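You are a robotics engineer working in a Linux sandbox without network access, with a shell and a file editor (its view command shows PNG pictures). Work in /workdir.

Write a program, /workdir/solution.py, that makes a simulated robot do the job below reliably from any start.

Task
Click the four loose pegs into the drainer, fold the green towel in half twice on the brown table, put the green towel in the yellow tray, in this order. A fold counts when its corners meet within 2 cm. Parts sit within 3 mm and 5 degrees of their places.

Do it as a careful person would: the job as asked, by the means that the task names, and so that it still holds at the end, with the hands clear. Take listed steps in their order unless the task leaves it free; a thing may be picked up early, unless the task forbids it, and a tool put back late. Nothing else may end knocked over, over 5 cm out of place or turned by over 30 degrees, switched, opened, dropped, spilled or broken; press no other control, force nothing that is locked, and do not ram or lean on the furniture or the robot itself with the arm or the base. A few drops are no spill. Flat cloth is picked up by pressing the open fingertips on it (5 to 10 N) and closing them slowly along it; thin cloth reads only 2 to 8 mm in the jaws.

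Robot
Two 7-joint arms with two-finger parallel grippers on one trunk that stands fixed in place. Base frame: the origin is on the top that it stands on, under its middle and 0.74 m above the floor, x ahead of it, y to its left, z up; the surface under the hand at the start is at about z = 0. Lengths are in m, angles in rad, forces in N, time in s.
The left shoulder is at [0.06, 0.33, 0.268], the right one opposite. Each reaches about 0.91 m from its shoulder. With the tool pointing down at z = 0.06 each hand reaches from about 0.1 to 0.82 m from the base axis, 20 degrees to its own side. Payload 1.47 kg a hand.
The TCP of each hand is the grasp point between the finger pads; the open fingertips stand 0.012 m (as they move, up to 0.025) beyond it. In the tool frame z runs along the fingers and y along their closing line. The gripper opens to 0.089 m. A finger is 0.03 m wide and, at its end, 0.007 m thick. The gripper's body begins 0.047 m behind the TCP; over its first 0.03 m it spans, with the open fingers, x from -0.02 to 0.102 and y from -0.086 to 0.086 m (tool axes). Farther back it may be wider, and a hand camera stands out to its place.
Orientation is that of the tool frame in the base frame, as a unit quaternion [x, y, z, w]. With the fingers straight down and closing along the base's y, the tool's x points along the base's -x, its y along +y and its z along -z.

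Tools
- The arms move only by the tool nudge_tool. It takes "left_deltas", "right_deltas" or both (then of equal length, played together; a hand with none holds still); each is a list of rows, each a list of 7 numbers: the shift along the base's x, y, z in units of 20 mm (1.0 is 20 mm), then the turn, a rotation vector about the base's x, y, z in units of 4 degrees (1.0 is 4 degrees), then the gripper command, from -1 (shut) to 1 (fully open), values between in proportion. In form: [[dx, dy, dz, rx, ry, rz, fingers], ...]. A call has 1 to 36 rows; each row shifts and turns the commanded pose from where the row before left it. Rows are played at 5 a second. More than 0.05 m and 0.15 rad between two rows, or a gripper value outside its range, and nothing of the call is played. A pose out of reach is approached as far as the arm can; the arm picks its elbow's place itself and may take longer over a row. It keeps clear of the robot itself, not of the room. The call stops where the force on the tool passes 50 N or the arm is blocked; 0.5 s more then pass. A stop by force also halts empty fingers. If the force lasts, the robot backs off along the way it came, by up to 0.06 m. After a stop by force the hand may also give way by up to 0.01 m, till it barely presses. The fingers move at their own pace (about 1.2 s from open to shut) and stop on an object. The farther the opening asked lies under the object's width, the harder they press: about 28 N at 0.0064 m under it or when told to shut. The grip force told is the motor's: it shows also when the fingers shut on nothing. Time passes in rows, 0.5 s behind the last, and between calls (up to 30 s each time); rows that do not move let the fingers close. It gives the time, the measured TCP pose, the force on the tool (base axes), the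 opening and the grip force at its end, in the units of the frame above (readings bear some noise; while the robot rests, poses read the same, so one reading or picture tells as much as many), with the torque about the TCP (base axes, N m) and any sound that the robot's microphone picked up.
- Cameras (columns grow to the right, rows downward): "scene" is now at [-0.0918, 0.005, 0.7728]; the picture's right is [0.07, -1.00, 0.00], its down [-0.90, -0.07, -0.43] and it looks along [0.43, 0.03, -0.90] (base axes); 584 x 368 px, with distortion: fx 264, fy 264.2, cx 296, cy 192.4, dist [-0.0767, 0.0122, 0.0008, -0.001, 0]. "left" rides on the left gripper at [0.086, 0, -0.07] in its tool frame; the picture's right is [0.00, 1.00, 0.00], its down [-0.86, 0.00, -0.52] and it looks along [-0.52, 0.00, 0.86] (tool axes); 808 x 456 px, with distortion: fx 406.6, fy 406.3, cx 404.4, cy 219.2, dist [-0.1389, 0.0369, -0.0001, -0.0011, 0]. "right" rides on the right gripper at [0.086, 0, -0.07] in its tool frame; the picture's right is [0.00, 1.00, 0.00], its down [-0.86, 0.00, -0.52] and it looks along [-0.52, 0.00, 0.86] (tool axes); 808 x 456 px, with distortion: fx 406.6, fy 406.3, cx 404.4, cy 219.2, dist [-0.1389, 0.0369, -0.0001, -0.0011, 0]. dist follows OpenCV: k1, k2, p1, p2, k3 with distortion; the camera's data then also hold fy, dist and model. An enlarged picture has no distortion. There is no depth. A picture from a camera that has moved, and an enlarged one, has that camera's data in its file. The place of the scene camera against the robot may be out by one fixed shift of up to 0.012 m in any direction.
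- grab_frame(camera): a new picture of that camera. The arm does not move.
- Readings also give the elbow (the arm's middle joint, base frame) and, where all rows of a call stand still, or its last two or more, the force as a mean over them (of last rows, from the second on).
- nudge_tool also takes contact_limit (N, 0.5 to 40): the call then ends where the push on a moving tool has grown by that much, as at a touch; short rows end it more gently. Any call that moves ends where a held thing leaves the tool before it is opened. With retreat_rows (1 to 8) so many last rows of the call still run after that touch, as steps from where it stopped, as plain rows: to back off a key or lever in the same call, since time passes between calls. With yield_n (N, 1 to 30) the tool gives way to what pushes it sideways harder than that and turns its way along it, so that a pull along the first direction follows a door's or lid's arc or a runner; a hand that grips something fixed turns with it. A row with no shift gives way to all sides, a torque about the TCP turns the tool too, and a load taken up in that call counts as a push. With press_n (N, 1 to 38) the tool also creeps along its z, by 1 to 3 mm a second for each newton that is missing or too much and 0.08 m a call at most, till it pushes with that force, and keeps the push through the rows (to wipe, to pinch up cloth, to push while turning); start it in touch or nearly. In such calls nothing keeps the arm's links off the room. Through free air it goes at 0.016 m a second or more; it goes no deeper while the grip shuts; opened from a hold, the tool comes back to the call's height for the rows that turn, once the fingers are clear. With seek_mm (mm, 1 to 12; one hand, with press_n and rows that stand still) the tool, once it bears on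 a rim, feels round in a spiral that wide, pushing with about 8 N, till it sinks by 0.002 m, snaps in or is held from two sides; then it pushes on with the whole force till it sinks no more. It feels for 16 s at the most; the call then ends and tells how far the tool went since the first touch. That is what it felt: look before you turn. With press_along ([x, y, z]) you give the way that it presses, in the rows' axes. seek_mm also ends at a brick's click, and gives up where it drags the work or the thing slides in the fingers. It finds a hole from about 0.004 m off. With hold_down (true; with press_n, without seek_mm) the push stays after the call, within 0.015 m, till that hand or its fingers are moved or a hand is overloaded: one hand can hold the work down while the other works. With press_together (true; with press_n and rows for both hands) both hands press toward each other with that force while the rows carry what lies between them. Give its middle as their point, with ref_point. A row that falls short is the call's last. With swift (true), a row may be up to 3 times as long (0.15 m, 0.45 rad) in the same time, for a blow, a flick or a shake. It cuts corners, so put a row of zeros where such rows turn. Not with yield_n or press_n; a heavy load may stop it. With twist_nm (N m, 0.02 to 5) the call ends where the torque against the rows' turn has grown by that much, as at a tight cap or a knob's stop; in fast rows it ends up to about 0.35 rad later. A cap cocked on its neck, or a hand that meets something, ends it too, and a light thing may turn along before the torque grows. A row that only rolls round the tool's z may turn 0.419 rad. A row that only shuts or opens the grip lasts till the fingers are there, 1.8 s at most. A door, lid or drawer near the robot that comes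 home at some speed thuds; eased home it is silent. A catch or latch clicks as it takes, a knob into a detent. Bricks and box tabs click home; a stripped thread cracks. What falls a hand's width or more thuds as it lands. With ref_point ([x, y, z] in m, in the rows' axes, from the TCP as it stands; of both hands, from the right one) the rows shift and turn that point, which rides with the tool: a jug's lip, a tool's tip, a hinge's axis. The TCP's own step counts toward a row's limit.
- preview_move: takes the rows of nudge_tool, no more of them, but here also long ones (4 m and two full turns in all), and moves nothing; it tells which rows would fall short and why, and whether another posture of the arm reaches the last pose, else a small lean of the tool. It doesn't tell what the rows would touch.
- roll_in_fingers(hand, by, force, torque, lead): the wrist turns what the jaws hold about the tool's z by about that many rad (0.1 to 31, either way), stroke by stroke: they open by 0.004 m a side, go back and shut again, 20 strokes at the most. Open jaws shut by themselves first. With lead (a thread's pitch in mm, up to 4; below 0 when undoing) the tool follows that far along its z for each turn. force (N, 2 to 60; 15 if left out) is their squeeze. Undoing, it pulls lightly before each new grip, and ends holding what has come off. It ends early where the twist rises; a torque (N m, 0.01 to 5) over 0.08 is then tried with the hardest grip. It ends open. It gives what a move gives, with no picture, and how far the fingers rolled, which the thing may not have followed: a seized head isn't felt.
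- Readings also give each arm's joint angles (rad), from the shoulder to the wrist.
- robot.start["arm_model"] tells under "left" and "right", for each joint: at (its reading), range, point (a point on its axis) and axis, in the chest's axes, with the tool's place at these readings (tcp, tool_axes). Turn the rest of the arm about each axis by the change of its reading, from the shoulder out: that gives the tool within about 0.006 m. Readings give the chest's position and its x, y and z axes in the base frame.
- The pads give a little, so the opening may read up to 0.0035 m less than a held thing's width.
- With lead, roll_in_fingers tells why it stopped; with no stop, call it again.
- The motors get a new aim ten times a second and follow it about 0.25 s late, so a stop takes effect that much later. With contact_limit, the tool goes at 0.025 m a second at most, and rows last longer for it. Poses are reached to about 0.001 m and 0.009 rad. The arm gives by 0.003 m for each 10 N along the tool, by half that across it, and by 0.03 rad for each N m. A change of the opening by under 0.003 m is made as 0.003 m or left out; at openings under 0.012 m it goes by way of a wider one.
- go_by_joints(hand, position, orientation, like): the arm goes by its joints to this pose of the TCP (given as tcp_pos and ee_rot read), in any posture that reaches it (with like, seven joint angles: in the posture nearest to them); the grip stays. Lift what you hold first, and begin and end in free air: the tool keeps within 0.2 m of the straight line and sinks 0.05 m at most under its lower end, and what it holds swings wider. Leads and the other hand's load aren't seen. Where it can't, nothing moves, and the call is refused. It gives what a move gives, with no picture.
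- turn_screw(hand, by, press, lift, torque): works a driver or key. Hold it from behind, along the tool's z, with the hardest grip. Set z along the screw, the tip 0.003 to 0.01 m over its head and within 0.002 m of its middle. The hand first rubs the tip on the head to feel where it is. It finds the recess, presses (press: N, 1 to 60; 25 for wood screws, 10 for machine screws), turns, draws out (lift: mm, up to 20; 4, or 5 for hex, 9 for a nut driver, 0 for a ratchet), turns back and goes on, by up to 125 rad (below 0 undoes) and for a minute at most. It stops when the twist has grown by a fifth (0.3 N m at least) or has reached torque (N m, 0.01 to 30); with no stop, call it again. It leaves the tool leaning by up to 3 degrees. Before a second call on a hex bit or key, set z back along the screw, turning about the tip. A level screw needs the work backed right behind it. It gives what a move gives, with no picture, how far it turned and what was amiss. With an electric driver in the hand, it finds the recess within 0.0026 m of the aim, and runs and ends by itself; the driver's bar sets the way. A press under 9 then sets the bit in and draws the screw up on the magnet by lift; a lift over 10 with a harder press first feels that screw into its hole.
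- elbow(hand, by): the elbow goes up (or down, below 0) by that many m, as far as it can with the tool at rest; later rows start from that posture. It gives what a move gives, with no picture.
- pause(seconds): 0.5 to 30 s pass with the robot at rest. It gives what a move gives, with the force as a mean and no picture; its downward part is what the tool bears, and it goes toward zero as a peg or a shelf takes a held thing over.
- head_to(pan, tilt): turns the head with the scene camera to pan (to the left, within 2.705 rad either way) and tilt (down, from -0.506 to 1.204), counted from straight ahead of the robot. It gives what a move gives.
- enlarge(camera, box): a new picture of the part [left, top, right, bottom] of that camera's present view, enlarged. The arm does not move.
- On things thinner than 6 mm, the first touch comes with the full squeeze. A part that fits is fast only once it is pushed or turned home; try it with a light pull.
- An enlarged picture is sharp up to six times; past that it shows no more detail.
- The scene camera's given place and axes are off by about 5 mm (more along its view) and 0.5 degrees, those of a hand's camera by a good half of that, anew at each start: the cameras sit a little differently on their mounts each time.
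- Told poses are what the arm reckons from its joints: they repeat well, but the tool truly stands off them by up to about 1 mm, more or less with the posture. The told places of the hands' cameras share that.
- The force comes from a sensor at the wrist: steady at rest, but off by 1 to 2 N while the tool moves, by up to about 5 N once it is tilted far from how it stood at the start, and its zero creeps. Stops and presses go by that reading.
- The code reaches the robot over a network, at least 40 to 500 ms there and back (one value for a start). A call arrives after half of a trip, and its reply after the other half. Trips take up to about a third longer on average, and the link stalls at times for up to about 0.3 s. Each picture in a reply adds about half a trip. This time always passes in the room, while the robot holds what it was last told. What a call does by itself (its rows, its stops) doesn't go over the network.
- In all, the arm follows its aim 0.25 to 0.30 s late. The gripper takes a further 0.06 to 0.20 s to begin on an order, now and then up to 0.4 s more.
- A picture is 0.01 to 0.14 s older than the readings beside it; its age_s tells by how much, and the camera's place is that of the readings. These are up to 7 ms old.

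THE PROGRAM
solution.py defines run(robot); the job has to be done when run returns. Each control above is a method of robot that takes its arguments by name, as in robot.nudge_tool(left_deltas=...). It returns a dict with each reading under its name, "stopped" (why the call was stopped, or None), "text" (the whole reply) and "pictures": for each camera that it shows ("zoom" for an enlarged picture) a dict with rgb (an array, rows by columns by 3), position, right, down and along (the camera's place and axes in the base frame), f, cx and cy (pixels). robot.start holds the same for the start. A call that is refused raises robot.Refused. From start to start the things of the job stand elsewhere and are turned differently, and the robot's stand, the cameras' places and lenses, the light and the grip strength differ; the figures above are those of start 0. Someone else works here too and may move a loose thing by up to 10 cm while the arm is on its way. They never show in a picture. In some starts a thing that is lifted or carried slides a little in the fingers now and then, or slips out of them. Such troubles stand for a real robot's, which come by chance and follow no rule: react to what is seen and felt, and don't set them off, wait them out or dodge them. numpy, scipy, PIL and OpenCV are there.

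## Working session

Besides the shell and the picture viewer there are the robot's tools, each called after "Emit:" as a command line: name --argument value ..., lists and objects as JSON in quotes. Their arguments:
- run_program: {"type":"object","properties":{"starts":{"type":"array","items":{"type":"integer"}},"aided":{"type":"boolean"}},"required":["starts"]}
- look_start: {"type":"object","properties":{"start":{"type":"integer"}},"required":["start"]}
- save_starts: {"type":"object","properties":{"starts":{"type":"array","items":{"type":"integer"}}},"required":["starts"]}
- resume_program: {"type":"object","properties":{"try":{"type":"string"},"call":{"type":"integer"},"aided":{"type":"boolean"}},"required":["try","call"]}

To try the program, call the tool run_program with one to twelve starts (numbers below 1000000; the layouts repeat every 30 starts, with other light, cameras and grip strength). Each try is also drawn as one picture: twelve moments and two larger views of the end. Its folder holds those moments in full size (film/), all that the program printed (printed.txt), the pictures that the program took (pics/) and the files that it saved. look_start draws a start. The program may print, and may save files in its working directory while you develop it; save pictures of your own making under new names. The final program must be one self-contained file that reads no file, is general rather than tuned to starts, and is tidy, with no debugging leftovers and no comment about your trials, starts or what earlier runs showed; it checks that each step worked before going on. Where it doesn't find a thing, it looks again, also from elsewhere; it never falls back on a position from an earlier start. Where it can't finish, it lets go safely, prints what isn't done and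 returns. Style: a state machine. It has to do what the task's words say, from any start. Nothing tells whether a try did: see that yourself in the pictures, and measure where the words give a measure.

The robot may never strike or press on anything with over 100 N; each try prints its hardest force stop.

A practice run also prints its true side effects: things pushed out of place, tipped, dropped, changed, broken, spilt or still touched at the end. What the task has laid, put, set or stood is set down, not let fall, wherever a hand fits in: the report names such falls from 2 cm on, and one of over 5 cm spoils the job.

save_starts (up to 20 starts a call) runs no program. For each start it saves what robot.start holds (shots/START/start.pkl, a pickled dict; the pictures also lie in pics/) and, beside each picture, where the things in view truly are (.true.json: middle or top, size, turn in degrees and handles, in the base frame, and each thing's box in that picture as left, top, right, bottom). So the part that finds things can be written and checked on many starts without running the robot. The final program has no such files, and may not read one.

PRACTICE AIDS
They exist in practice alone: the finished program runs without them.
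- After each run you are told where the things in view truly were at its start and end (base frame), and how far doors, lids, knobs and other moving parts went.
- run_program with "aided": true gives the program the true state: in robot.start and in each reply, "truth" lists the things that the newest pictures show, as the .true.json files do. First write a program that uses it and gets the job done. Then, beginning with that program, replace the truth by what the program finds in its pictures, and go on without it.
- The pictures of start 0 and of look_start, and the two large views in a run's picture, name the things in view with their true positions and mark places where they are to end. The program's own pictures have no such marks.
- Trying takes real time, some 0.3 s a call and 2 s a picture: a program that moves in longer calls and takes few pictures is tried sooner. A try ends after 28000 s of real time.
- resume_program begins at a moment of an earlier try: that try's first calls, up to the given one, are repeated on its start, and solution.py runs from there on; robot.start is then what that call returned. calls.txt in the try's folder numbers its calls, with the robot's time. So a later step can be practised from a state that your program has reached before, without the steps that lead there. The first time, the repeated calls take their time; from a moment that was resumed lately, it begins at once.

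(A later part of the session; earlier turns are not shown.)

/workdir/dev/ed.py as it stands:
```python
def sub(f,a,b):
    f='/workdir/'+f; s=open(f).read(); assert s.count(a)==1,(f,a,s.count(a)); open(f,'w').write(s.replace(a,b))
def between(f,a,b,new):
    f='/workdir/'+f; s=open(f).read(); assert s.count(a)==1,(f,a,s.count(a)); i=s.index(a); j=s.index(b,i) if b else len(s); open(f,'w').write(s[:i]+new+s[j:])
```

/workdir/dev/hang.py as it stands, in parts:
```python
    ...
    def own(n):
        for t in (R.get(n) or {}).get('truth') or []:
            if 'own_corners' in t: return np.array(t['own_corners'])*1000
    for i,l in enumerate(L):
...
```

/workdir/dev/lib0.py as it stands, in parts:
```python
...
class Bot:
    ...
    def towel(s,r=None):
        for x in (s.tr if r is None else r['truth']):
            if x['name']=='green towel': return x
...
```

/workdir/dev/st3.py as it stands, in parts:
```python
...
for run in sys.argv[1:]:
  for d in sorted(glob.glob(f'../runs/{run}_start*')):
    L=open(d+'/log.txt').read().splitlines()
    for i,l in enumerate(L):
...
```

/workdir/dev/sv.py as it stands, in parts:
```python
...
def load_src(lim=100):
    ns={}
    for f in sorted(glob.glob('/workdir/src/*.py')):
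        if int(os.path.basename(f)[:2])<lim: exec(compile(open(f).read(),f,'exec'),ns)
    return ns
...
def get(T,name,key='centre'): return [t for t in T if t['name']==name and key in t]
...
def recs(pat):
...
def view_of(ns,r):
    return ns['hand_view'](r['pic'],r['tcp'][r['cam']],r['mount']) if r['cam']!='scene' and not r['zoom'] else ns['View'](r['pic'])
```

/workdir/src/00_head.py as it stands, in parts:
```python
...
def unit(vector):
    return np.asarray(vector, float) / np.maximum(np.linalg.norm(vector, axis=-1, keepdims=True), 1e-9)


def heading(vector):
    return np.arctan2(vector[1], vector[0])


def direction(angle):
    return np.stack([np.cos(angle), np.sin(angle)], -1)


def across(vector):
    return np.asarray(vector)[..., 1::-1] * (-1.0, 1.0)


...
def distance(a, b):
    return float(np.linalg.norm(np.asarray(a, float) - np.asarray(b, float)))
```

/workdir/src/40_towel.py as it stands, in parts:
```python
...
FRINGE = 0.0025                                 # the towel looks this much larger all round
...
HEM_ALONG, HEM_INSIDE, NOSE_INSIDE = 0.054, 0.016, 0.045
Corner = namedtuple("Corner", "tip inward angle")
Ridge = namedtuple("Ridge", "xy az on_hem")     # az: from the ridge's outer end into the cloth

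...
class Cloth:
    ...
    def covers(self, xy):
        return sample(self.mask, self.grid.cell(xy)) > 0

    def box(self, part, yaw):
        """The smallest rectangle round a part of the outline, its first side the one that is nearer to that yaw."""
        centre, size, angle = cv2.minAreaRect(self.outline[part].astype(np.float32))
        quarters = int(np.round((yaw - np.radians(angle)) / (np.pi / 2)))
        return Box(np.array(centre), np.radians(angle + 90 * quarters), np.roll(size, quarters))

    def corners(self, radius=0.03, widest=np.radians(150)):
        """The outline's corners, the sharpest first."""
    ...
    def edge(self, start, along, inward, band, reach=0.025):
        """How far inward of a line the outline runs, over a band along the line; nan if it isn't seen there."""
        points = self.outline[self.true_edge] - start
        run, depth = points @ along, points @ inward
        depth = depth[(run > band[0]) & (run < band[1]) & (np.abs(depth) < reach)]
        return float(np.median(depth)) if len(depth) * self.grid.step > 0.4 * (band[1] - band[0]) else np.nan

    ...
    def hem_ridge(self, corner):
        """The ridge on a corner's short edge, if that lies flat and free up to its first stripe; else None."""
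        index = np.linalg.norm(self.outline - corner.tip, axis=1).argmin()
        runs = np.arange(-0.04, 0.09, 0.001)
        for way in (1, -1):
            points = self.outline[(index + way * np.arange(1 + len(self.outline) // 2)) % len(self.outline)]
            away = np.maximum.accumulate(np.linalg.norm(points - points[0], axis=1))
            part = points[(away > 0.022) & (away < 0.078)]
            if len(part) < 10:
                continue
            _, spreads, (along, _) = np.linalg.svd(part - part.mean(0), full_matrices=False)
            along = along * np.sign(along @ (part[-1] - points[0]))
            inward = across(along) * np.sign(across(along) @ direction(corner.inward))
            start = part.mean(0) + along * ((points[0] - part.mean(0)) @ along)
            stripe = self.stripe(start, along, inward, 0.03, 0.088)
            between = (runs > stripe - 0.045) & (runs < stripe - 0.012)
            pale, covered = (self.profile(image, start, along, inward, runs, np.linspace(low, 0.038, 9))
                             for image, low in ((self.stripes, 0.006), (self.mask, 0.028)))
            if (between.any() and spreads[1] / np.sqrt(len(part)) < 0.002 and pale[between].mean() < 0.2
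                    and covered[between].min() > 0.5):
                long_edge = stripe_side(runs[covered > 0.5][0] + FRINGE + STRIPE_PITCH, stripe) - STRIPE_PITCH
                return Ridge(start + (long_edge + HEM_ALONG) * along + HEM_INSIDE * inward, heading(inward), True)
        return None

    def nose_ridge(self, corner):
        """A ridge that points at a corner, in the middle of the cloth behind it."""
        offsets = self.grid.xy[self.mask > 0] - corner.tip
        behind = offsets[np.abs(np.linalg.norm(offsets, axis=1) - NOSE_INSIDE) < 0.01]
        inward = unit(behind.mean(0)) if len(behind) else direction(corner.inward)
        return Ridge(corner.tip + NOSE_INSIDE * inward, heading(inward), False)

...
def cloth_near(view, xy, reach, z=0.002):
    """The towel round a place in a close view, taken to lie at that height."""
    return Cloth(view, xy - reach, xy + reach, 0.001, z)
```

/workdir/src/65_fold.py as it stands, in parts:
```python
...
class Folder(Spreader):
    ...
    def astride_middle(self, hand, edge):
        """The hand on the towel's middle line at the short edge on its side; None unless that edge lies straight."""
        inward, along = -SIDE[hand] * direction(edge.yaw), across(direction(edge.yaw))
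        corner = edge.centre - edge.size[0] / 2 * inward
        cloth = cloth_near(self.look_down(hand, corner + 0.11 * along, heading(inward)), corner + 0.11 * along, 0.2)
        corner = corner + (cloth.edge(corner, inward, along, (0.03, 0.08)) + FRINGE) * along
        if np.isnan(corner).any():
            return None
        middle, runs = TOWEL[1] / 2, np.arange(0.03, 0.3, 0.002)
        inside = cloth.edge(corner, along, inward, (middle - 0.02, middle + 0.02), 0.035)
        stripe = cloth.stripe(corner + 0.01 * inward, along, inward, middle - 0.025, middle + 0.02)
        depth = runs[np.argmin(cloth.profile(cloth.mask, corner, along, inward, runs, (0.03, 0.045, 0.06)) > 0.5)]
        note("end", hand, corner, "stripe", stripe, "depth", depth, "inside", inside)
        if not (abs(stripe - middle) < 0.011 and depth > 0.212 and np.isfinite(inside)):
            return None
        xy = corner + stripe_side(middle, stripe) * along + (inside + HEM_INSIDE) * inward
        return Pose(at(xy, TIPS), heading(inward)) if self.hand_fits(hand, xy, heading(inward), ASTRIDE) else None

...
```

```bash
cd /workdir; cp -r src src_old_1700; cat > /tmp/e.py <<'E'
import sys; sys.path.insert(0,'dev')
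from ed import *
f='src/40_towel.py'
sub(f,'''Ridge = namedtuple("Ridge", "xy az on_hem")     # az: from the ridge's outer end into the cloth''',
'''# az: from the ridge's outer end into the cloth; square: for one on a short edge, the corner as it would lie if flat
Ridge = namedtuple("Ridge", "xy az square", defaults=(None,))''')
sub(f,'''                return Ridge(start + (long_edge + HEM_ALONG) * along + HEM_INSIDE * inward, heading(inward), True)''',
'''                square = Corner(start + long_edge * along, heading(along + inward), np.pi / 2)
                return Ridge(square.tip + HEM_ALONG * along + HEM_INSIDE * inward, heading(inward), square)''')
sub(f,'''heading(inward), False)''','''heading(inward))''')
sub(f,'''    def box(self, part, yaw):''','''    def gap(self, xy):
        """How far a place lies outside the towel."""
        return 0.0 if self.covers(xy) else float(np.linalg.norm(self.outline - xy, axis=1).min())

    def box(self, part, yaw):''')
E
python /tmp/e.py; cd dev; cat > st4.py <<'E'
import sys,re,glob,numpy as np
from sv import *
ns=load_src(); globals().update(ns)
rows=[]
def own(r):
    for t in r.get('truth') or []:
        if 'own_corners' in t: return np.array(t['own_corners'])
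for run in sys.argv[1:]:
  for d in sorted(glob.glob(f'../runs/{run}_start*')):
    L=open(d+'/log.txt').read().splitlines(); R=recs(d.split('/')[-1])
    for l in L:
        m=re.search(r'v(\d+) corner (\w+) \(\[(.*?)\] (\S+) (\S+)\) \(\[(.*?)\] (\S+) (True)\) true#(\d) (\d+)mm z(\S+)',l)
        if m and int(m.group(10))<45:
            r=R[int(m.group(1))]; tip=np.array(eval(m.group(3))); cl=cloth_near(view_of(ns,r),tip,.11)
            c=min(cl.corners(),key=lambda c:distance(c.tip,tip)); rd=cl.hem_ridge(c)
            if rd:
                o=own(r)[int(m.group(9))]; rows.append((cl.gap(rd.square.tip),'hem',d[-3:],m.group(1),(o[:2]-rd.square.tip)@direction(rd.square.inward),distance(o[:2],rd.square.tip),o[2]))
        m=re.search(r'v(\d+) end (\w+) \[(.*?)\] stripe (\S+) depth (\S+) inside (\S+)',l)
        if m and 'nan' not in l:
            r=R[int(m.group(1))]; tip=np.array(eval(m.group(3))); cl=cloth_near(view_of(ns,r),tip,.11); O=own(r)
            inward=direction(r['pose'][m.group(2)][1]); along=across(inward)*-np.sign(across(inward)[0])
            tip=tip+(cl.edge(tip,along,inward,(.03,.08))+FRINGE)*inward
            o=O[np.linalg.norm(O[:,:2]-tip,axis=1).argmin()]
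            rows.append((cl.gap(tip),'far',d[-3:],m.group(1),(o[:2]-tip)@unit(along+inward),distance(o[:2],tip),o[2]))
for r in sorted(rows):
    if r[0]>.0025 or np.hypot(r[5],r[6])>.009: print('gap %4.1f'%(r[0]*1e3),*r[1:4],'in %4.0f xy %3.0f z %3.0f'%tuple(1e3*np.array(r[4:])))
print(len(rows))
E
python st4.py 063 064
```

```text
gap  0.0 far 224 47 in    0 xy   1 z  10
gap  0.0 far 244 61 in    0 xy   0 z  10
gap  0.0 hem 214 28 in  -12 xy  12 z   1
gap  0.0 hem 220 61 in    7 xy   7 z  19
gap  0.0 hem 221 62 in    9 xy  10 z   1
gap  0.0 hem 224 41 in    0 xy   2 z  12
gap  0.0 hem 239 28 in    8 xy  30 z   1
gap  0.0 hem 239 31 in   26 xy  30 z   1
gap  0.0 hem 241 54 in    4 xy   5 z  11
gap  0.0 hem 241 80 in    1 xy   3 z   9
gap  0.0 hem 250 45 in   34 xy  39 z   1
gap  0.0 hem 257 37 in   11 xy  35 z   1
gap  0.0 hem 257 62 in   13 xy  13 z  30
gap  0.0 hem 257 63 in   11 xy  12 z  28
gap  0.0 hem 257 65 in  -16 xy  17 z   1
gap  0.0 hem 262 77 in   16 xy  20 z  34
gap  0.0 hem 267 51 in   28 xy  34 z   2
gap  0.8 hem 257 60 in    3 xy   6 z   8
gap  0.8 hem 257 61 in   11 xy  16 z  25
gap  0.9 far 217 52 in   -4 xy   9 z   1
gap  1.2 hem 224 32 in  -11 xy  22 z   7
gap  1.2 hem 259 47 in    3 xy   7 z  11
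gap  1.6 hem 267 50 in   36 xy  39 z   8
gap  1.7 hem 262 78 in   10 xy  15 z  26
gap  1.7 hem 262 79 in    4 xy   5 z   9
gap  1.8 hem 241 35 in    6 xy   9 z  12
gap  1.9 hem 250 41 in    2 xy   4 z  13
gap  2.3 hem 246 45 in    7 xy   7 z  11
gap  2.3 hem 259 42 in    5 xy   7 z   6
gap  2.5 hem 244 56 in    1 xy   3 z   1
gap  2.6 far 217 44 in   -2 xy   8 z   2
gap  2.7 hem 244 89 in    1 xy   1 z   1
gap  2.7 hem 241 34 in    8 xy   8 z  15
gap  2.8 hem 253 80 in    0 xy   1 z   6
gap  2.8 hem 231 34 in    3 xy   3 z   1
gap  2.9 hem 257 72 in    1 xy   4 z   1
gap  3.0 hem 217 56 in   -2 xy   4 z   1
gap  3.1 hem 257 41 in   -1 xy   6 z   1
gap  3.2 hem 214 54 in    3 xy   6 z  14
gap  3.2 hem 248 38 in    3 xy   3 z   1
gap  3.2 hem 253 34 in    5 xy   6 z  10
gap  3.3 hem 216 34 in    1 xy   3 z   1
gap  3.5 hem 217 71 in    2 xy   5 z   1
gap  3.8 hem 241 49 in    1 xy   5 z   2
gap  3.8 hem 240 61 in    3 xy   6 z   1
gap  3.8 hem 240 55 in    1 xy   2 z   1
gap  3.9 hem 262 64 in    2 xy   5 z   2
gap  3.9 hem 239 35 in    2 xy   2 z   7
gap  3.9 hem 216 59 in    2 xy   3 z   1
gap  4.0 hem 240 56 in    0 xy   3 z   1
gap  4.0 hem 257 47 in    3 xy   4 z   1
gap  4.5 hem 250 35 in    7 xy   9 z   9
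gap  4.8 hem 216 50 in    2 xy   8 z   7
gap  4.9 hem 221 47 in    3 xy   4 z  13
gap  6.0 hem 250 54 in   14 xy  19 z   1
gap  7.4 hem 225 86 in    7 xy   9 z   6
gap  7.5 hem 246 34 in    9 xy   9 z   1
gap  8.9 hem 225 42 in    8 xy  11 z   1
gap  9.1 hem 214 42 in   17 xy  31 z   1
gap 10.0 hem 225 83 in   10 xy  11 z   6
gap 10.4 hem 244 71 in   21 xy  22 z   1
gap 11.4 hem 228 83 in   19 xy  21 z  17
gap 12.1 hem 244 92 in   11 xy  11 z  11
gap 12.4 hem 250 58 in   25 xy  25 z  22
gap 15.2 hem 255 34 in   28 xy  28 z  21
gap 15.3 far 211 56 in   27 xy  29 z  20
gap 19.6 hem 255 47 in   37 xy  38 z   1
gap 21.3 hem 216 47 in   20 xy  20 z  23
191
```

```bash
cd /workdir && wc -l src/*.py && cat src/00_head.py src/20_motion.py
```

```text
   62 src/00_head.py
  164 src/10_camera.py
  231 src/20_motion.py
  202 src/30_things.py
  164 src/40_towel.py
   57 src/50_job.py
  196 src/55_pegs.py
  143 src/58_room.py
  284 src/60_spread.py
  261 src/65_fold.py
   64 src/90_run.py
 1828 total
"""Click four pegs into the drainer, spread and fold the towel twice, and lay it in the tray."""
import contextlib
import itertools
from collections import namedtuple
from functools import cached_property

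import cv2
import numpy as np
from scipy import ndimage, optimize
from scipy.spatial.transform import Rotation

# ---------------------------------------------------------------- the robot (m, rad)
HANDS = ("left", "right")
SIDE = {"left": 1.0, "right": -1.0}
OTHER = {"left": "right", "right": "left"}
BASE = {hand: np.array([0.06, 0.33 * SIDE[hand]]) for hand in HANDS}
SHOULDER_Z = 0.268
WRIST_BACK, WRIST_ASIDE = 0.247, 0.076      # the wrist's middle, from the TCP
WRIST_RANGE = (0.21, 0.615)                 # its comfortable distances from the shoulder
UPPER_ARM, FOREARM = 0.298, 0.351
ELBOW_BACK = 0.14                           # how far the elbow may go behind the shoulder
MAX_OPENING = 0.089
TIPS = 0.025                                # the shut fingertips stand this far beyond the TCP
ROW_SHIFT, ROW_TURN, MAX_ROWS = 0.02, np.radians(4.0), 36
UP = np.array([0.0, 0.0, 1.0])


class Setback(Exception):
    """A step did not work; the state machine looks again and decides how to go on."""


class Slipped(Setback):
    """What was held has left the fingers."""


def wrap(angle):
    return (angle + np.pi) % (2 * np.pi) - np.pi


def unit(vector):
    return np.asarray(vector, float) / np.maximum(np.linalg.norm(vector, axis=-1, keepdims=True), 1e-9)


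def heading(vector):
    return np.arctan2(vector[1], vector[0])


def direction(angle):
    return np.stack([np.cos(angle), np.sin(angle)], -1)


def across(vector):
    return np.asarray(vector)[..., 1::-1] * (-1.0, 1.0)


def at(xy, z):
    xy = np.asarray(xy, float)[..., :2]
    return np.concatenate([xy, np.broadcast_to(z, xy.shape[:-1])[..., None]], -1)


def distance(a, b):
    return float(np.linalg.norm(np.asarray(a, float) - np.asarray(b, float)))
# ---------------------------------------------------------------- moving the arms
class Pose(namedtuple("Pose", "p az lean", defaults=(np.zeros(2),))):
    """The TCP's place; az: where the hand's camera side points; lean: where to and how far the fingers slant."""

    def rotation(self):
        return slant(self.lean) * Rotation.from_euler("yz", [np.pi, self.az - np.pi])


def slant(lean):
    return Rotation.from_rotvec(at(-across(lean), 0.0))


def radial(hand, point):
    """Direction from the arm's base to a point."""
    return heading(np.asarray(point)[:2] - BASE[hand])


def lean_needed(hand, place):
    """The least outward lean (inward below zero) that keeps the wrist well within reach and the elbow off the wall."""
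    leans = np.radians(sorted(range(-44, 61, 2), key=abs))
    out = distance(place[:2], BASE[hand]) - WRIST_BACK * np.sin(leans) - WRIST_ASIDE * np.cos(leans)
    up = place[2] - SHOULDER_Z + WRIST_BACK * np.cos(leans) - WRIST_ASIDE * np.sin(leans)
    wrist = np.hypot(out, up)
    spread = np.arccos(np.clip((UPPER_ARM ** 2 + wrist ** 2 - FOREARM ** 2) / (2 * UPPER_ARM * wrist), -1, 1))
    elbow = UPPER_ARM * np.cos(np.arctan2(up, out) + spread)
    return leans[np.argmin(np.abs(wrist - np.clip(wrist, *WRIST_RANGE)) + np.maximum(-ELBOW_BACK - elbow, 0))]


def easy(hand, place, az=None):
    """A pose at that place, as upright as the arm's reach allows; unless told, the camera points outward."""
    place, outward = np.asarray(place, float), radial(hand, place)
    return Pose(place, outward if az is None else az, lean_needed(hand, place) * direction(outward))


def raised(hand, pose, z):
    """The pose at another height, leaning as much more as the arm needs there."""
    return Pose(at(pose.p, z), pose.az, pose.lean + easy(hand, at(pose.p, z)).lean)


def unwound(hand, pose):
    """The same pose, its azimuth counted so that the last joint never has to pass its stop."""
    outward = radial(hand, pose.p)
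    return pose._replace(az=outward + wrap(pose.az - outward))


def blend(a, b, share):
    return Pose(*(x + (y - x) * share for x, y in zip(a, b)))


def swing(hand, start, end, count=None):
    """Poses that lead from start to end round the arm's own base instead of across it."""
    first, turn = radial(hand, start.p), wrap(radial(hand, end.p) - radial(hand, start.p))
    count = count or int(abs(turn) / 0.45) + 1
    end, poses = unwound(hand, end), []
    for share in np.arange(1, count + 1) / count:
        reach = np.interp(share, (0, 1), [distance(pose.p[:2], BASE[hand]) for pose in (start, end)])
        pose = blend(start, end, share)
        poses.append(pose._replace(p=at(BASE[hand] + reach * direction(first + share * turn), pose.p[2])))
    return poses


class Arms:
    """The robot's controls, with the newest readings kept."""

    def __init__(self, robot):
        self.robot = robot
        self.reading = robot.start
        self.heard = ""
        self.mount = {hand: np.zeros(6) for hand in HANDS}
        self.asked = {hand: 0.0 if self.squeeze(hand) > 3 else self.opening(hand) for hand in HANDS}

    def call(self, control, **arguments):
        try:
            reply = getattr(self.robot, control)(**arguments)
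        except self.robot.Refused as refusal:
            raise Setback(f"{control} was refused: {refusal}") from None
        if "left_tcp_pos" in reply:
            self.reading = reply
        self.heard += str(reply.get("heard", ""))
        return reply

    # readings
    def place(self, hand):
        return np.array(self.reading[hand + "_tcp_pos"], float)

    def rotation(self, hand):
        return Rotation.from_quat(self.reading[hand + "_ee_rot"])

    def force(self, hand):
        return np.array(self.reading[hand + "_ft_force"], float)

    def opening(self, hand):
        return float(self.reading[hand + "_gripper_width"])

    def squeeze(self, hand):
        return float(self.reading[hand + "_grasp_force"])

    def pose(self, hand):
        place, fingers = self.place(hand), self.rotation(hand).apply(UP)
        lean = unit(fingers[:2]) * np.arctan2(np.hypot(*fingers[:2]), -fingers[2])
        az = heading((slant(lean).inv() * self.rotation(hand)).apply((1.0, 0.0, 0.0)))
        wound = radial(hand, place) + SIDE[hand] * self.reading[hand + "_joint angles"][6]
        return Pose(place, wound + wrap(az - wound), lean)

    # pictures
    def picture(self, camera):
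        return self.call("grab_frame", camera=camera)["pictures"][camera]

    def look(self, camera):
        picture = self.picture(camera)
        return hand_view(picture, self.place(camera), self.mount[camera]) if camera in HANDS else View(picture)

    def enlarge(self, camera, view, points, margin):
        """An enlarged picture of the part of the present view that holds the points."""
        pixels = view.project(points)
        low = np.clip(pixels.min(0) - margin, 0, view.size - 24)
        high = np.clip(pixels.max(0) + margin, low + 20, view.size - 1)
        reply = self.call("enlarge", camera=camera, box=[int(v) for v in (*low, *high)])
        return View(reply["pictures"]["zoom"], view.shift, view.turn)

    # moves
    def _rows(self, ways, step):
        """Rows that take each hand through its poses, all hands in step."""
        tracks = {hand: [self.pose(hand)] for hand in ways}
        for stage in zip(*ways.values()):
            legs = {hand: (tracks[hand][-1], unwound(hand, pose)) for hand, pose in zip(ways, stage)}
            length = max(max(distance(a.p, b.p) / step, np.hypot(b.az - a.az, distance(a.lean, b.lean)) / (3.2 * step))
                         for a, b in legs.values())
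            count = max(1, int(np.ceil(length - 0.02)))
            for hand, (a, b) in legs.items():
                tracks[hand] += [blend(a, b, k / count) for k in range(1, count + 1)]
        rows = {}
        for hand, track in tracks.items():
            turns = [self.rotation(hand)] + [pose.rotation() for pose in track[1:]]
            fingers = self.fingers(self.asked[hand])
            rows[hand] = [[*((b.p - a.p) / ROW_SHIFT), *((s * r.inv()).as_rotvec() / ROW_TURN), fingers]
                          for a, b, r, s in zip(track, track[1:], turns, turns[1:])]
        return rows

    @staticmethod
    def fingers(opening):
        return float(np.clip(2 * opening / MAX_OPENING - 1, -1, 1))

    def play(self, rows, **options):
        """Plays rows; tells whether they ended at a touch that was asked for."""
        for first in range(0, len(next(iter(rows.values()))), MAX_ROWS):
            part = {hand + "_deltas": np.array(part[first:first + MAX_ROWS], float).tolist()
                    for hand, part in rows.items()}
            reply = self.call("nudge_tool", **part, **options)
            if reply["stopped"]:
                if "as much as was asked" in reply["stopped"] or ("seek_mm" in options and "sank" in reply["stopped"]):
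                    return True
                raise (Slipped if "left the tool" in reply["stopped"] else Setback)(reply["stopped"])
        return False

    def travel(self, ways, step=0.045, openings=None, slack=0.004, **options):
        """Moves one or both hands through lists of poses; tells whether a touch ended the move."""
        self.asked.update(openings or {})
        for _ in range(2):
            if self.play(self._rows(ways, step), **options):
                return True
            ways = {hand: way[-1:] for hand, way in ways.items() if distance(self.place(hand), way[-1].p) > slack}
            if not ways:
                return False
        raise Setback(f"the {' and '.join(ways)} hand fell short of its aim")

    def go(self, hand, *poses, opening=None, **options):
        return self.travel({hand: poses}, openings=None if opening is None else {hand: opening}, **options)

    def swing_to(self, hand, pose, *then, **options):
        return self.go(hand, *swing(hand, self.pose(hand), pose), *then, **options)

    def press(self, hand, force, rows, shift=(0.0, 0.0), **options):
        """Pushes straight down with that force, meanwhile shifting sideways."""
        row = [*(np.asarray(shift) / rows / ROW_SHIFT), 0, 0, 0, 0, self.fingers(self.asked[hand])]
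        self.play({hand: [row] * rows}, press_n=force, press_along=[0, 0, -1], **options)

    def shifted(self, hand, shift):
        pose = self.pose(hand)
        return pose._replace(p=pose.p + np.asarray(shift, float))

    def grip(self, openings):
        self.asked.update(openings)
        for _ in range(2):
            with contextlib.suppress(Slipped):
                return self.play({hand: [[0] * 6 + [self.fingers(opening)]] for hand, opening in openings.items()})

    def ease_fingers(self, towards, widths, **options):
        """Takes the fingers slowly through these openings; the finger on the side toward stays where it is."""
        self.asked.update({hand: widths[-1] for hand in towards})
        with contextlib.suppress(Slipped):
            self.play({hand: [[*(toward * (before - width) / 2 / ROW_SHIFT), 0, 0, 0, 0, self.fingers(width)]
                              for before, width in zip([widths[0], *widths], widths)]
                       for hand, toward in towards.items()}, **options)

    def steer(self, hand, steps, **options):
        """Plays one row for each pair of a pose and an opening."""
        poses = [self.pose(hand)] + [unwound(hand, pose) for pose, _ in steps]
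        turns = [self.rotation(hand)] + [pose.rotation() for pose in poses[1:]]
        self.asked[hand] = steps[-1][1]
        with contextlib.suppress(Slipped):
            self.play({hand: [[*((b.p - a.p) / ROW_SHIFT), *((s * r.inv()).as_rotvec() / ROW_TURN), self.fingers(opening)]
                              for a, b, r, s, (_, opening) in zip(poses, poses[1:], turns, turns[1:], steps)]},
                      **options)

    def raise_elbows(self):
        """Brings an elbow that has drifted to the side, where there may be a wall, back over its arm."""
        for hand in HANDS:
            aside = across(direction(radial(hand, self.place(hand)))) @ (self.reading[hand + "_elbow"][:2] - BASE[hand])
            if abs(aside) > 0.08:
                was, tcp = np.array(self.reading[hand + "_elbow"]), self.place(hand)
                self.call("elbow", hand=hand, by=0.25)
                note("elbow", hand, aside, was, np.array(self.reading[hand + "_elbow"]), self.place(hand) - tcp)

    def reachable(self, ways):
        """Asks the robot whether the hands can go through these poses from where they are."""
        rows = self._rows(ways, 0.3)
        try:
            reply = self.call("preview_move", **{hand + "_deltas": np.array(part).tolist() for hand, part in rows.items()})
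        except Setback:
            return False
        return "fall short" not in reply["text"]

    def take_posture(self, hand, pose):
        """Goes to a pose by the joints, into the posture with the elbow straight up."""
        outward = radial(hand, pose.p)
        like = [-SIDE[hand] * outward, -0.5, 0.0, 2.1, 0.0, 1.4, SIDE[hand] * wrap(pose.az - outward)]
        reply = self.call("go_by_joints", hand=hand, position=pose.p.tolist(),
                          orientation=pose.rotation().as_quat().tolist(), like=like)
        if reply["stopped"]:
            raise Setback(reply["stopped"])
```

```bash
cd /workdir && cat src/40_towel.py src/50_job.py
```

```text
# ---------------------------------------------------------------- seeing the towel
TOWEL = np.array([0.37, 0.272])
STRIPE_PITCH, STRIPE_WIDTH = 0.068, 0.010       # the pale stripes run along the towel's length
FRINGE = 0.0025                                 # the towel looks this much larger all round
# A pinch leaves a crease, and one near a corner would make the corner stand up. So the towel is
# taken by a ridge that meets a short edge this far from the corner, or that points at the corner.
HEM_ALONG, HEM_INSIDE, NOSE_INSIDE = 0.054, 0.016, 0.045
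Corner = namedtuple("Corner", "tip inward angle")
# az: from the ridge's outer end into the cloth; square: for one on a short edge, the corner as it would lie if flat
Ridge = namedtuple("Ridge", "xy az square", defaults=(None,))


def disc(radius):
    cells = int(round(radius))
    return cv2.getStructuringElement(cv2.MORPH_ELLIPSE, (2 * cells + 1, 2 * cells + 1))


def stripe_side(guess, middle):
    """The place nearest to a guess that lies within the stripe with that middle."""
    return np.clip(guess, middle - STRIPE_WIDTH / 2, middle + STRIPE_WIDTH / 2)


class Cloth:
    """The towel's outline on the table as one view shows it: its green, and the pale stripes next to that."""

    def __init__(self, view, low, high, step=0.0015, z=0.002):
        self.view = view
        self.grid = grid = Grid(low, high, step)
        pixels = view.project(grid.level(z))
        self.seen = view.shows(pixels, 1)
        red, green, blue = (sample(plane, pixels) for plane in view.colours)
        tint = (green - red) / (green + red + 10)
        core = (tint > 0.06) & (green > 1.08 * blue) & (green > 22)
        core = cv2.morphologyEx(core.astype(np.uint8), cv2.MORPH_OPEN, disc(0.002 / step))
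        beyond = cv2.distanceTransform(1 - core, cv2.DIST_L2, 3) * step
        wood = tint[(beyond < 0.06) & (tint < -0.06) & (blue > 0.35 * green)]
        pale = (tint > (0.52 * np.median(wood) if wood.size else -0.06)) & (blue > 0.52 * green) & (green > 45)
        mask = (core | (pale & (beyond < 0.016))).astype(np.uint8)
        mask = cv2.morphologyEx(cv2.morphologyEx(mask, cv2.MORPH_CLOSE, disc(0.002 / step)), cv2.MORPH_OPEN, disc(1))
        outline = max(cv2.findContours(mask, cv2.RETR_EXTERNAL, cv2.CHAIN_APPROX_NONE)[0], key=cv2.contourArea,
                      default=np.zeros((1, 1, 2), np.int32))
        self.mask = cv2.drawContours(np.zeros_like(mask), [outline], 0, 1, cv2.FILLED)
        plain = np.median(tint[core > 0]) if core.any() else 1.0
        self.stripes = (np.clip(1.4 - 2 * tint / plain, 0, 1) * self.mask).astype(np.float32)
        self.cells = outline[:, 0]
        self.outline = grid.place(self.cells)
        self.true_edge = ndimage.binary_erosion(self.seen, iterations=3)[self.cells[:, 1], self.cells[:, 0]]
        self.area = self.mask.sum() * step ** 2

    def covers(self, xy):
        return sample(self.mask, self.grid.cell(xy)) > 0

    def gap(self, xy):
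        """How far a place lies outside the towel."""
        return 0.0 if self.covers(xy) else float(np.linalg.norm(self.outline - xy, axis=1).min())

    def box(self, part, yaw):
        """The smallest rectangle round a part of the outline, its first side the one that is nearer to that yaw."""
        centre, size, angle = cv2.minAreaRect(self.outline[part].astype(np.float32))
        quarters = int(np.round((yaw - np.radians(angle)) / (np.pi / 2)))
        return Box(np.array(centre), np.radians(angle + 90 * quarters), np.roll(size, quarters))

    def corners(self, radius=0.03, widest=np.radians(150)):
        """The outline's corners, the sharpest first."""
        kernel = disc(radius / self.grid.step).astype(np.float32)
        offsets = np.arange(len(kernel), dtype=np.float32) - len(kernel) // 2
        columns, rows = self.cells.T

        def summed(weights, image):
            return cv2.filter2D(image.astype(np.float32), -1, weights, borderType=cv2.BORDER_CONSTANT)[rows, columns]

        angles = 2 * np.pi * summed(kernel / kernel.sum(), self.mask | ~self.seen)
        inward = np.arctan2(summed(kernel * offsets[:, None], self.mask), summed(kernel * offsets, self.mask))
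        found = []
        for k in np.argsort(angles)[:np.sum(angles < widest)]:
            near = np.linalg.norm(self.outline - self.outline[k], axis=1) < 0.6 * radius
            if angles[k] <= angles[near].min() and not near[found].any():
                found.append(k)
        return [Corner(self.outline[k], float(inward[k]), float(angles[k])) for k in found]

    def far_edge(self):
        """The straight edge that faces away from the robot, as a Box that points left; no length if there is none."""
        rows = self.mask.any(1)
        far = np.stack([np.where(self.mask, self.grid.xy[..., 0], -1.0).max(1), self.grid.xy[:, 0, 1]], 1)[rows]
        yaws = np.radians(np.arange(68, 112.1, 0.5))
        depths = across(direction(yaws)) @ far.T
        on_edge = np.abs(depths - np.median(depths, 1, keepdims=True)) < 0.005
        points = far[on_edge[on_edge.sum(1).argmax()]]
        if len(points) < 10:
            return Box(far.mean(0), np.pi / 2, np.zeros(2))
        frame = Box(points.mean(0), np.pi / 2 - np.arctan(np.polyfit(points[:, 1], points[:, 0], 1)[0]), None)
        runs, depths = frame.local(self.outline).T
        runs = runs[depths < 0.09]
        return Box(frame.place(((runs.min() + runs.max()) / 2, 0.0)), frame.yaw,
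                   np.array([np.ptp(runs), len(points) * self.grid.step / np.sin(frame.yaw)]))

    def edge(self, start, along, inward, band, reach=0.025):
        """How far inward of a line the outline runs, over a band along the line; nan if it isn't seen there."""
        points = self.outline[self.true_edge] - start
        run, depth = points @ along, points @ inward
        depth = depth[(run > band[0]) & (run < band[1]) & (np.abs(depth) < reach)]
        return float(np.median(depth)) if len(depth) * self.grid.step > 0.4 * (band[1] - band[0]) else np.nan

    def profile(self, image, start, along, inward, runs, depths):
        """For each run along a line: a map's mean over the depths inward of it."""
        places = start + np.asarray(runs)[:, None, None] * along + np.asarray(depths)[:, None] * inward
        return sample(image.astype(np.float32), self.grid.cell(places)).mean(1)

    def stripe(self, start, along, inward, low, high):
        """How far along a short edge a stripe meets it, between low and high; nan if none does."""
        runs = np.arange(low, high, 0.001)
        pale = ndimage.uniform_filter1d(self.profile(self.stripes, start, along, inward, runs,
                                                     np.linspace(0.006, 0.036, 11)), 5)
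        band = (np.abs(runs - runs[pale.argmax()]) < STRIPE_WIDTH) & (pale > 0.5 * pale.max())
        return float(runs[band].mean()) if pale.max() > 0.6 else np.nan

    def stripe_run(self, within=None):
        """The stripes' direction (in a Box, if one is given), and from 0 to 1 how well they agree on it."""
        pale = cv2.GaussianBlur(self.stripes, (0, 0), 0.002 / self.grid.step)
        inside = cv2.erode(self.mask, disc(0.006 / self.grid.step)) > 0
        if within is not None:
            inside &= within.outside(self.grid.xy) < 0
        doubled = -(cv2.Sobel(pale, -1, 1, 0) + 1j * cv2.Sobel(pale, -1, 0, 1))[inside] ** 2
        return float(np.angle(doubled.sum()) / 2 % np.pi), float(np.abs(doubled.sum()) / (np.abs(doubled).sum() + 1e-9))

    def hem_ridge(self, corner):
        """The ridge on a corner's short edge, if that lies flat and free up to its first stripe; else None."""
        index = np.linalg.norm(self.outline - corner.tip, axis=1).argmin()
        runs = np.arange(-0.04, 0.09, 0.001)
        for way in (1, -1):
            points = self.outline[(index + way * np.arange(1 + len(self.outline) // 2)) % len(self.outline)]
            away = np.maximum.accumulate(np.linalg.norm(points - points[0], axis=1))
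            part = points[(away > 0.022) & (away < 0.078)]
            if len(part) < 10:
                continue
            _, spreads, (along, _) = np.linalg.svd(part - part.mean(0), full_matrices=False)
            along = along * np.sign(along @ (part[-1] - points[0]))
            inward = across(along) * np.sign(across(along) @ direction(corner.inward))
            start = part.mean(0) + along * ((points[0] - part.mean(0)) @ along)
            stripe = self.stripe(start, along, inward, 0.03, 0.088)
            between = (runs > stripe - 0.045) & (runs < stripe - 0.012)
            pale, covered = (self.profile(image, start, along, inward, runs, np.linspace(low, 0.038, 9))
                             for image, low in ((self.stripes, 0.006), (self.mask, 0.028)))
            if (between.any() and spreads[1] / np.sqrt(len(part)) < 0.002 and pale[between].mean() < 0.2
                    and covered[between].min() > 0.5):
                long_edge = stripe_side(runs[covered > 0.5][0] + FRINGE + STRIPE_PITCH, stripe) - STRIPE_PITCH
                square = Corner(start + long_edge * along, heading(along + inward), np.pi / 2)
                return Ridge(square.tip + HEM_ALONG * along + HEM_INSIDE * inward, heading(inward), square)
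        return None

    def nose_ridge(self, corner):
        """A ridge that points at a corner, in the middle of the cloth behind it."""
        offsets = self.grid.xy[self.mask > 0] - corner.tip
        behind = offsets[np.abs(np.linalg.norm(offsets, axis=1) - NOSE_INSIDE) < 0.01]
        inward = unit(behind.mean(0)) if len(behind) else direction(corner.inward)
        return Ridge(corner.tip + NOSE_INSIDE * inward, heading(inward))

    def ridge(self, corner):
        return self.hem_ridge(corner) or self.nose_ridge(corner)


def cloth_near(view, xy, reach, z=0.002):
    """The towel round a place in a close view, taken to lie at that height."""
    return Cloth(view, xy - reach, xy + reach, 0.001, z)
# ---------------------------------------------------------------- the job: looking round
def lookout(hand, x=0.42, y=0.28):
    return Pose(np.array([x, y * SIDE[hand], 0.38]), 0.0, np.radians([12, 0]))


class Worker:
    """What all states share: the arms, what has been found, and looking round."""

    def __init__(self, robot):
        self.arms = Arms(robot)
        self.table = self.tray = self.drainer = self.block = self.head_view = None
        self.calibrated = set()

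    def begin(self):
        for hand in sorted(HANDS, key=lambda hand: -abs(self.arms.place(hand)[1])):
            self.arms.take_posture(hand, lookout(hand))
        self.arms.call("head_to", pan=0.0, tilt=1.12)
        return self.survey

    def calibrated_look(self, hand):
        """A picture with the fingers open, which also tells how the camera sits if that isn't known yet."""
        arms = self.arms
        picture = arms.picture(hand)
        mount = None if hand in self.calibrated else find_mount(View(picture))
        if mount is not None:
            arms.mount[hand] = mount
            self.calibrated.add(hand)
        return hand_view(picture, arms.place(hand), arms.mount[hand])

    def look_round(self, x=0.42, y=0.28):
        """Pictures of the whole table from both hands, with open and with shut fingers, and from the head."""
        arms = self.arms
        for hand in HANDS:
            if distance(arms.place(hand), lookout(hand, x, y).p) > 0.01 or arms.opening(hand) < 0.085:
                arms.swing_to(hand, lookout(hand, x, y), opening=MAX_OPENING)
        arms.grip({hand: MAX_OPENING for hand in HANDS})
        views = [self.calibrated_look(hand) for hand in HANDS]
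        arms.grip({hand: 0.012 for hand in HANDS})
        return views + [arms.look(camera) for camera in (*HANDS, "scene")]

    def note_drainer(self, drainer):
        """Keeps the drainer's pose, its sockets numbered as before."""
        if self.drainer is not None and abs(wrap(drainer.yaw - self.drainer.yaw)) > np.pi / 2:
            drainer = drainer._replace(yaw=drainer.yaw + np.pi)
        self.drainer = drainer

    def survey_things(self):
        """Finds the table and what stands on it, looking again from elsewhere if something is missed."""
        for spot in ((0.42, 0.28), (0.36, 0.17), (0.40, 0.38)):
            views = self.look_round(*spot)
            self.table = self.table or find_table(views)
            tray, drainer = find_tray(views, self.table), find_drainer(views[:-1], self.table)
            if tray and drainer:
                self.tray, self.head_view = tray, views[-1]
                self.note_drainer(drainer)
                return views
        raise Setback("the tray or the drainer was not found")
```

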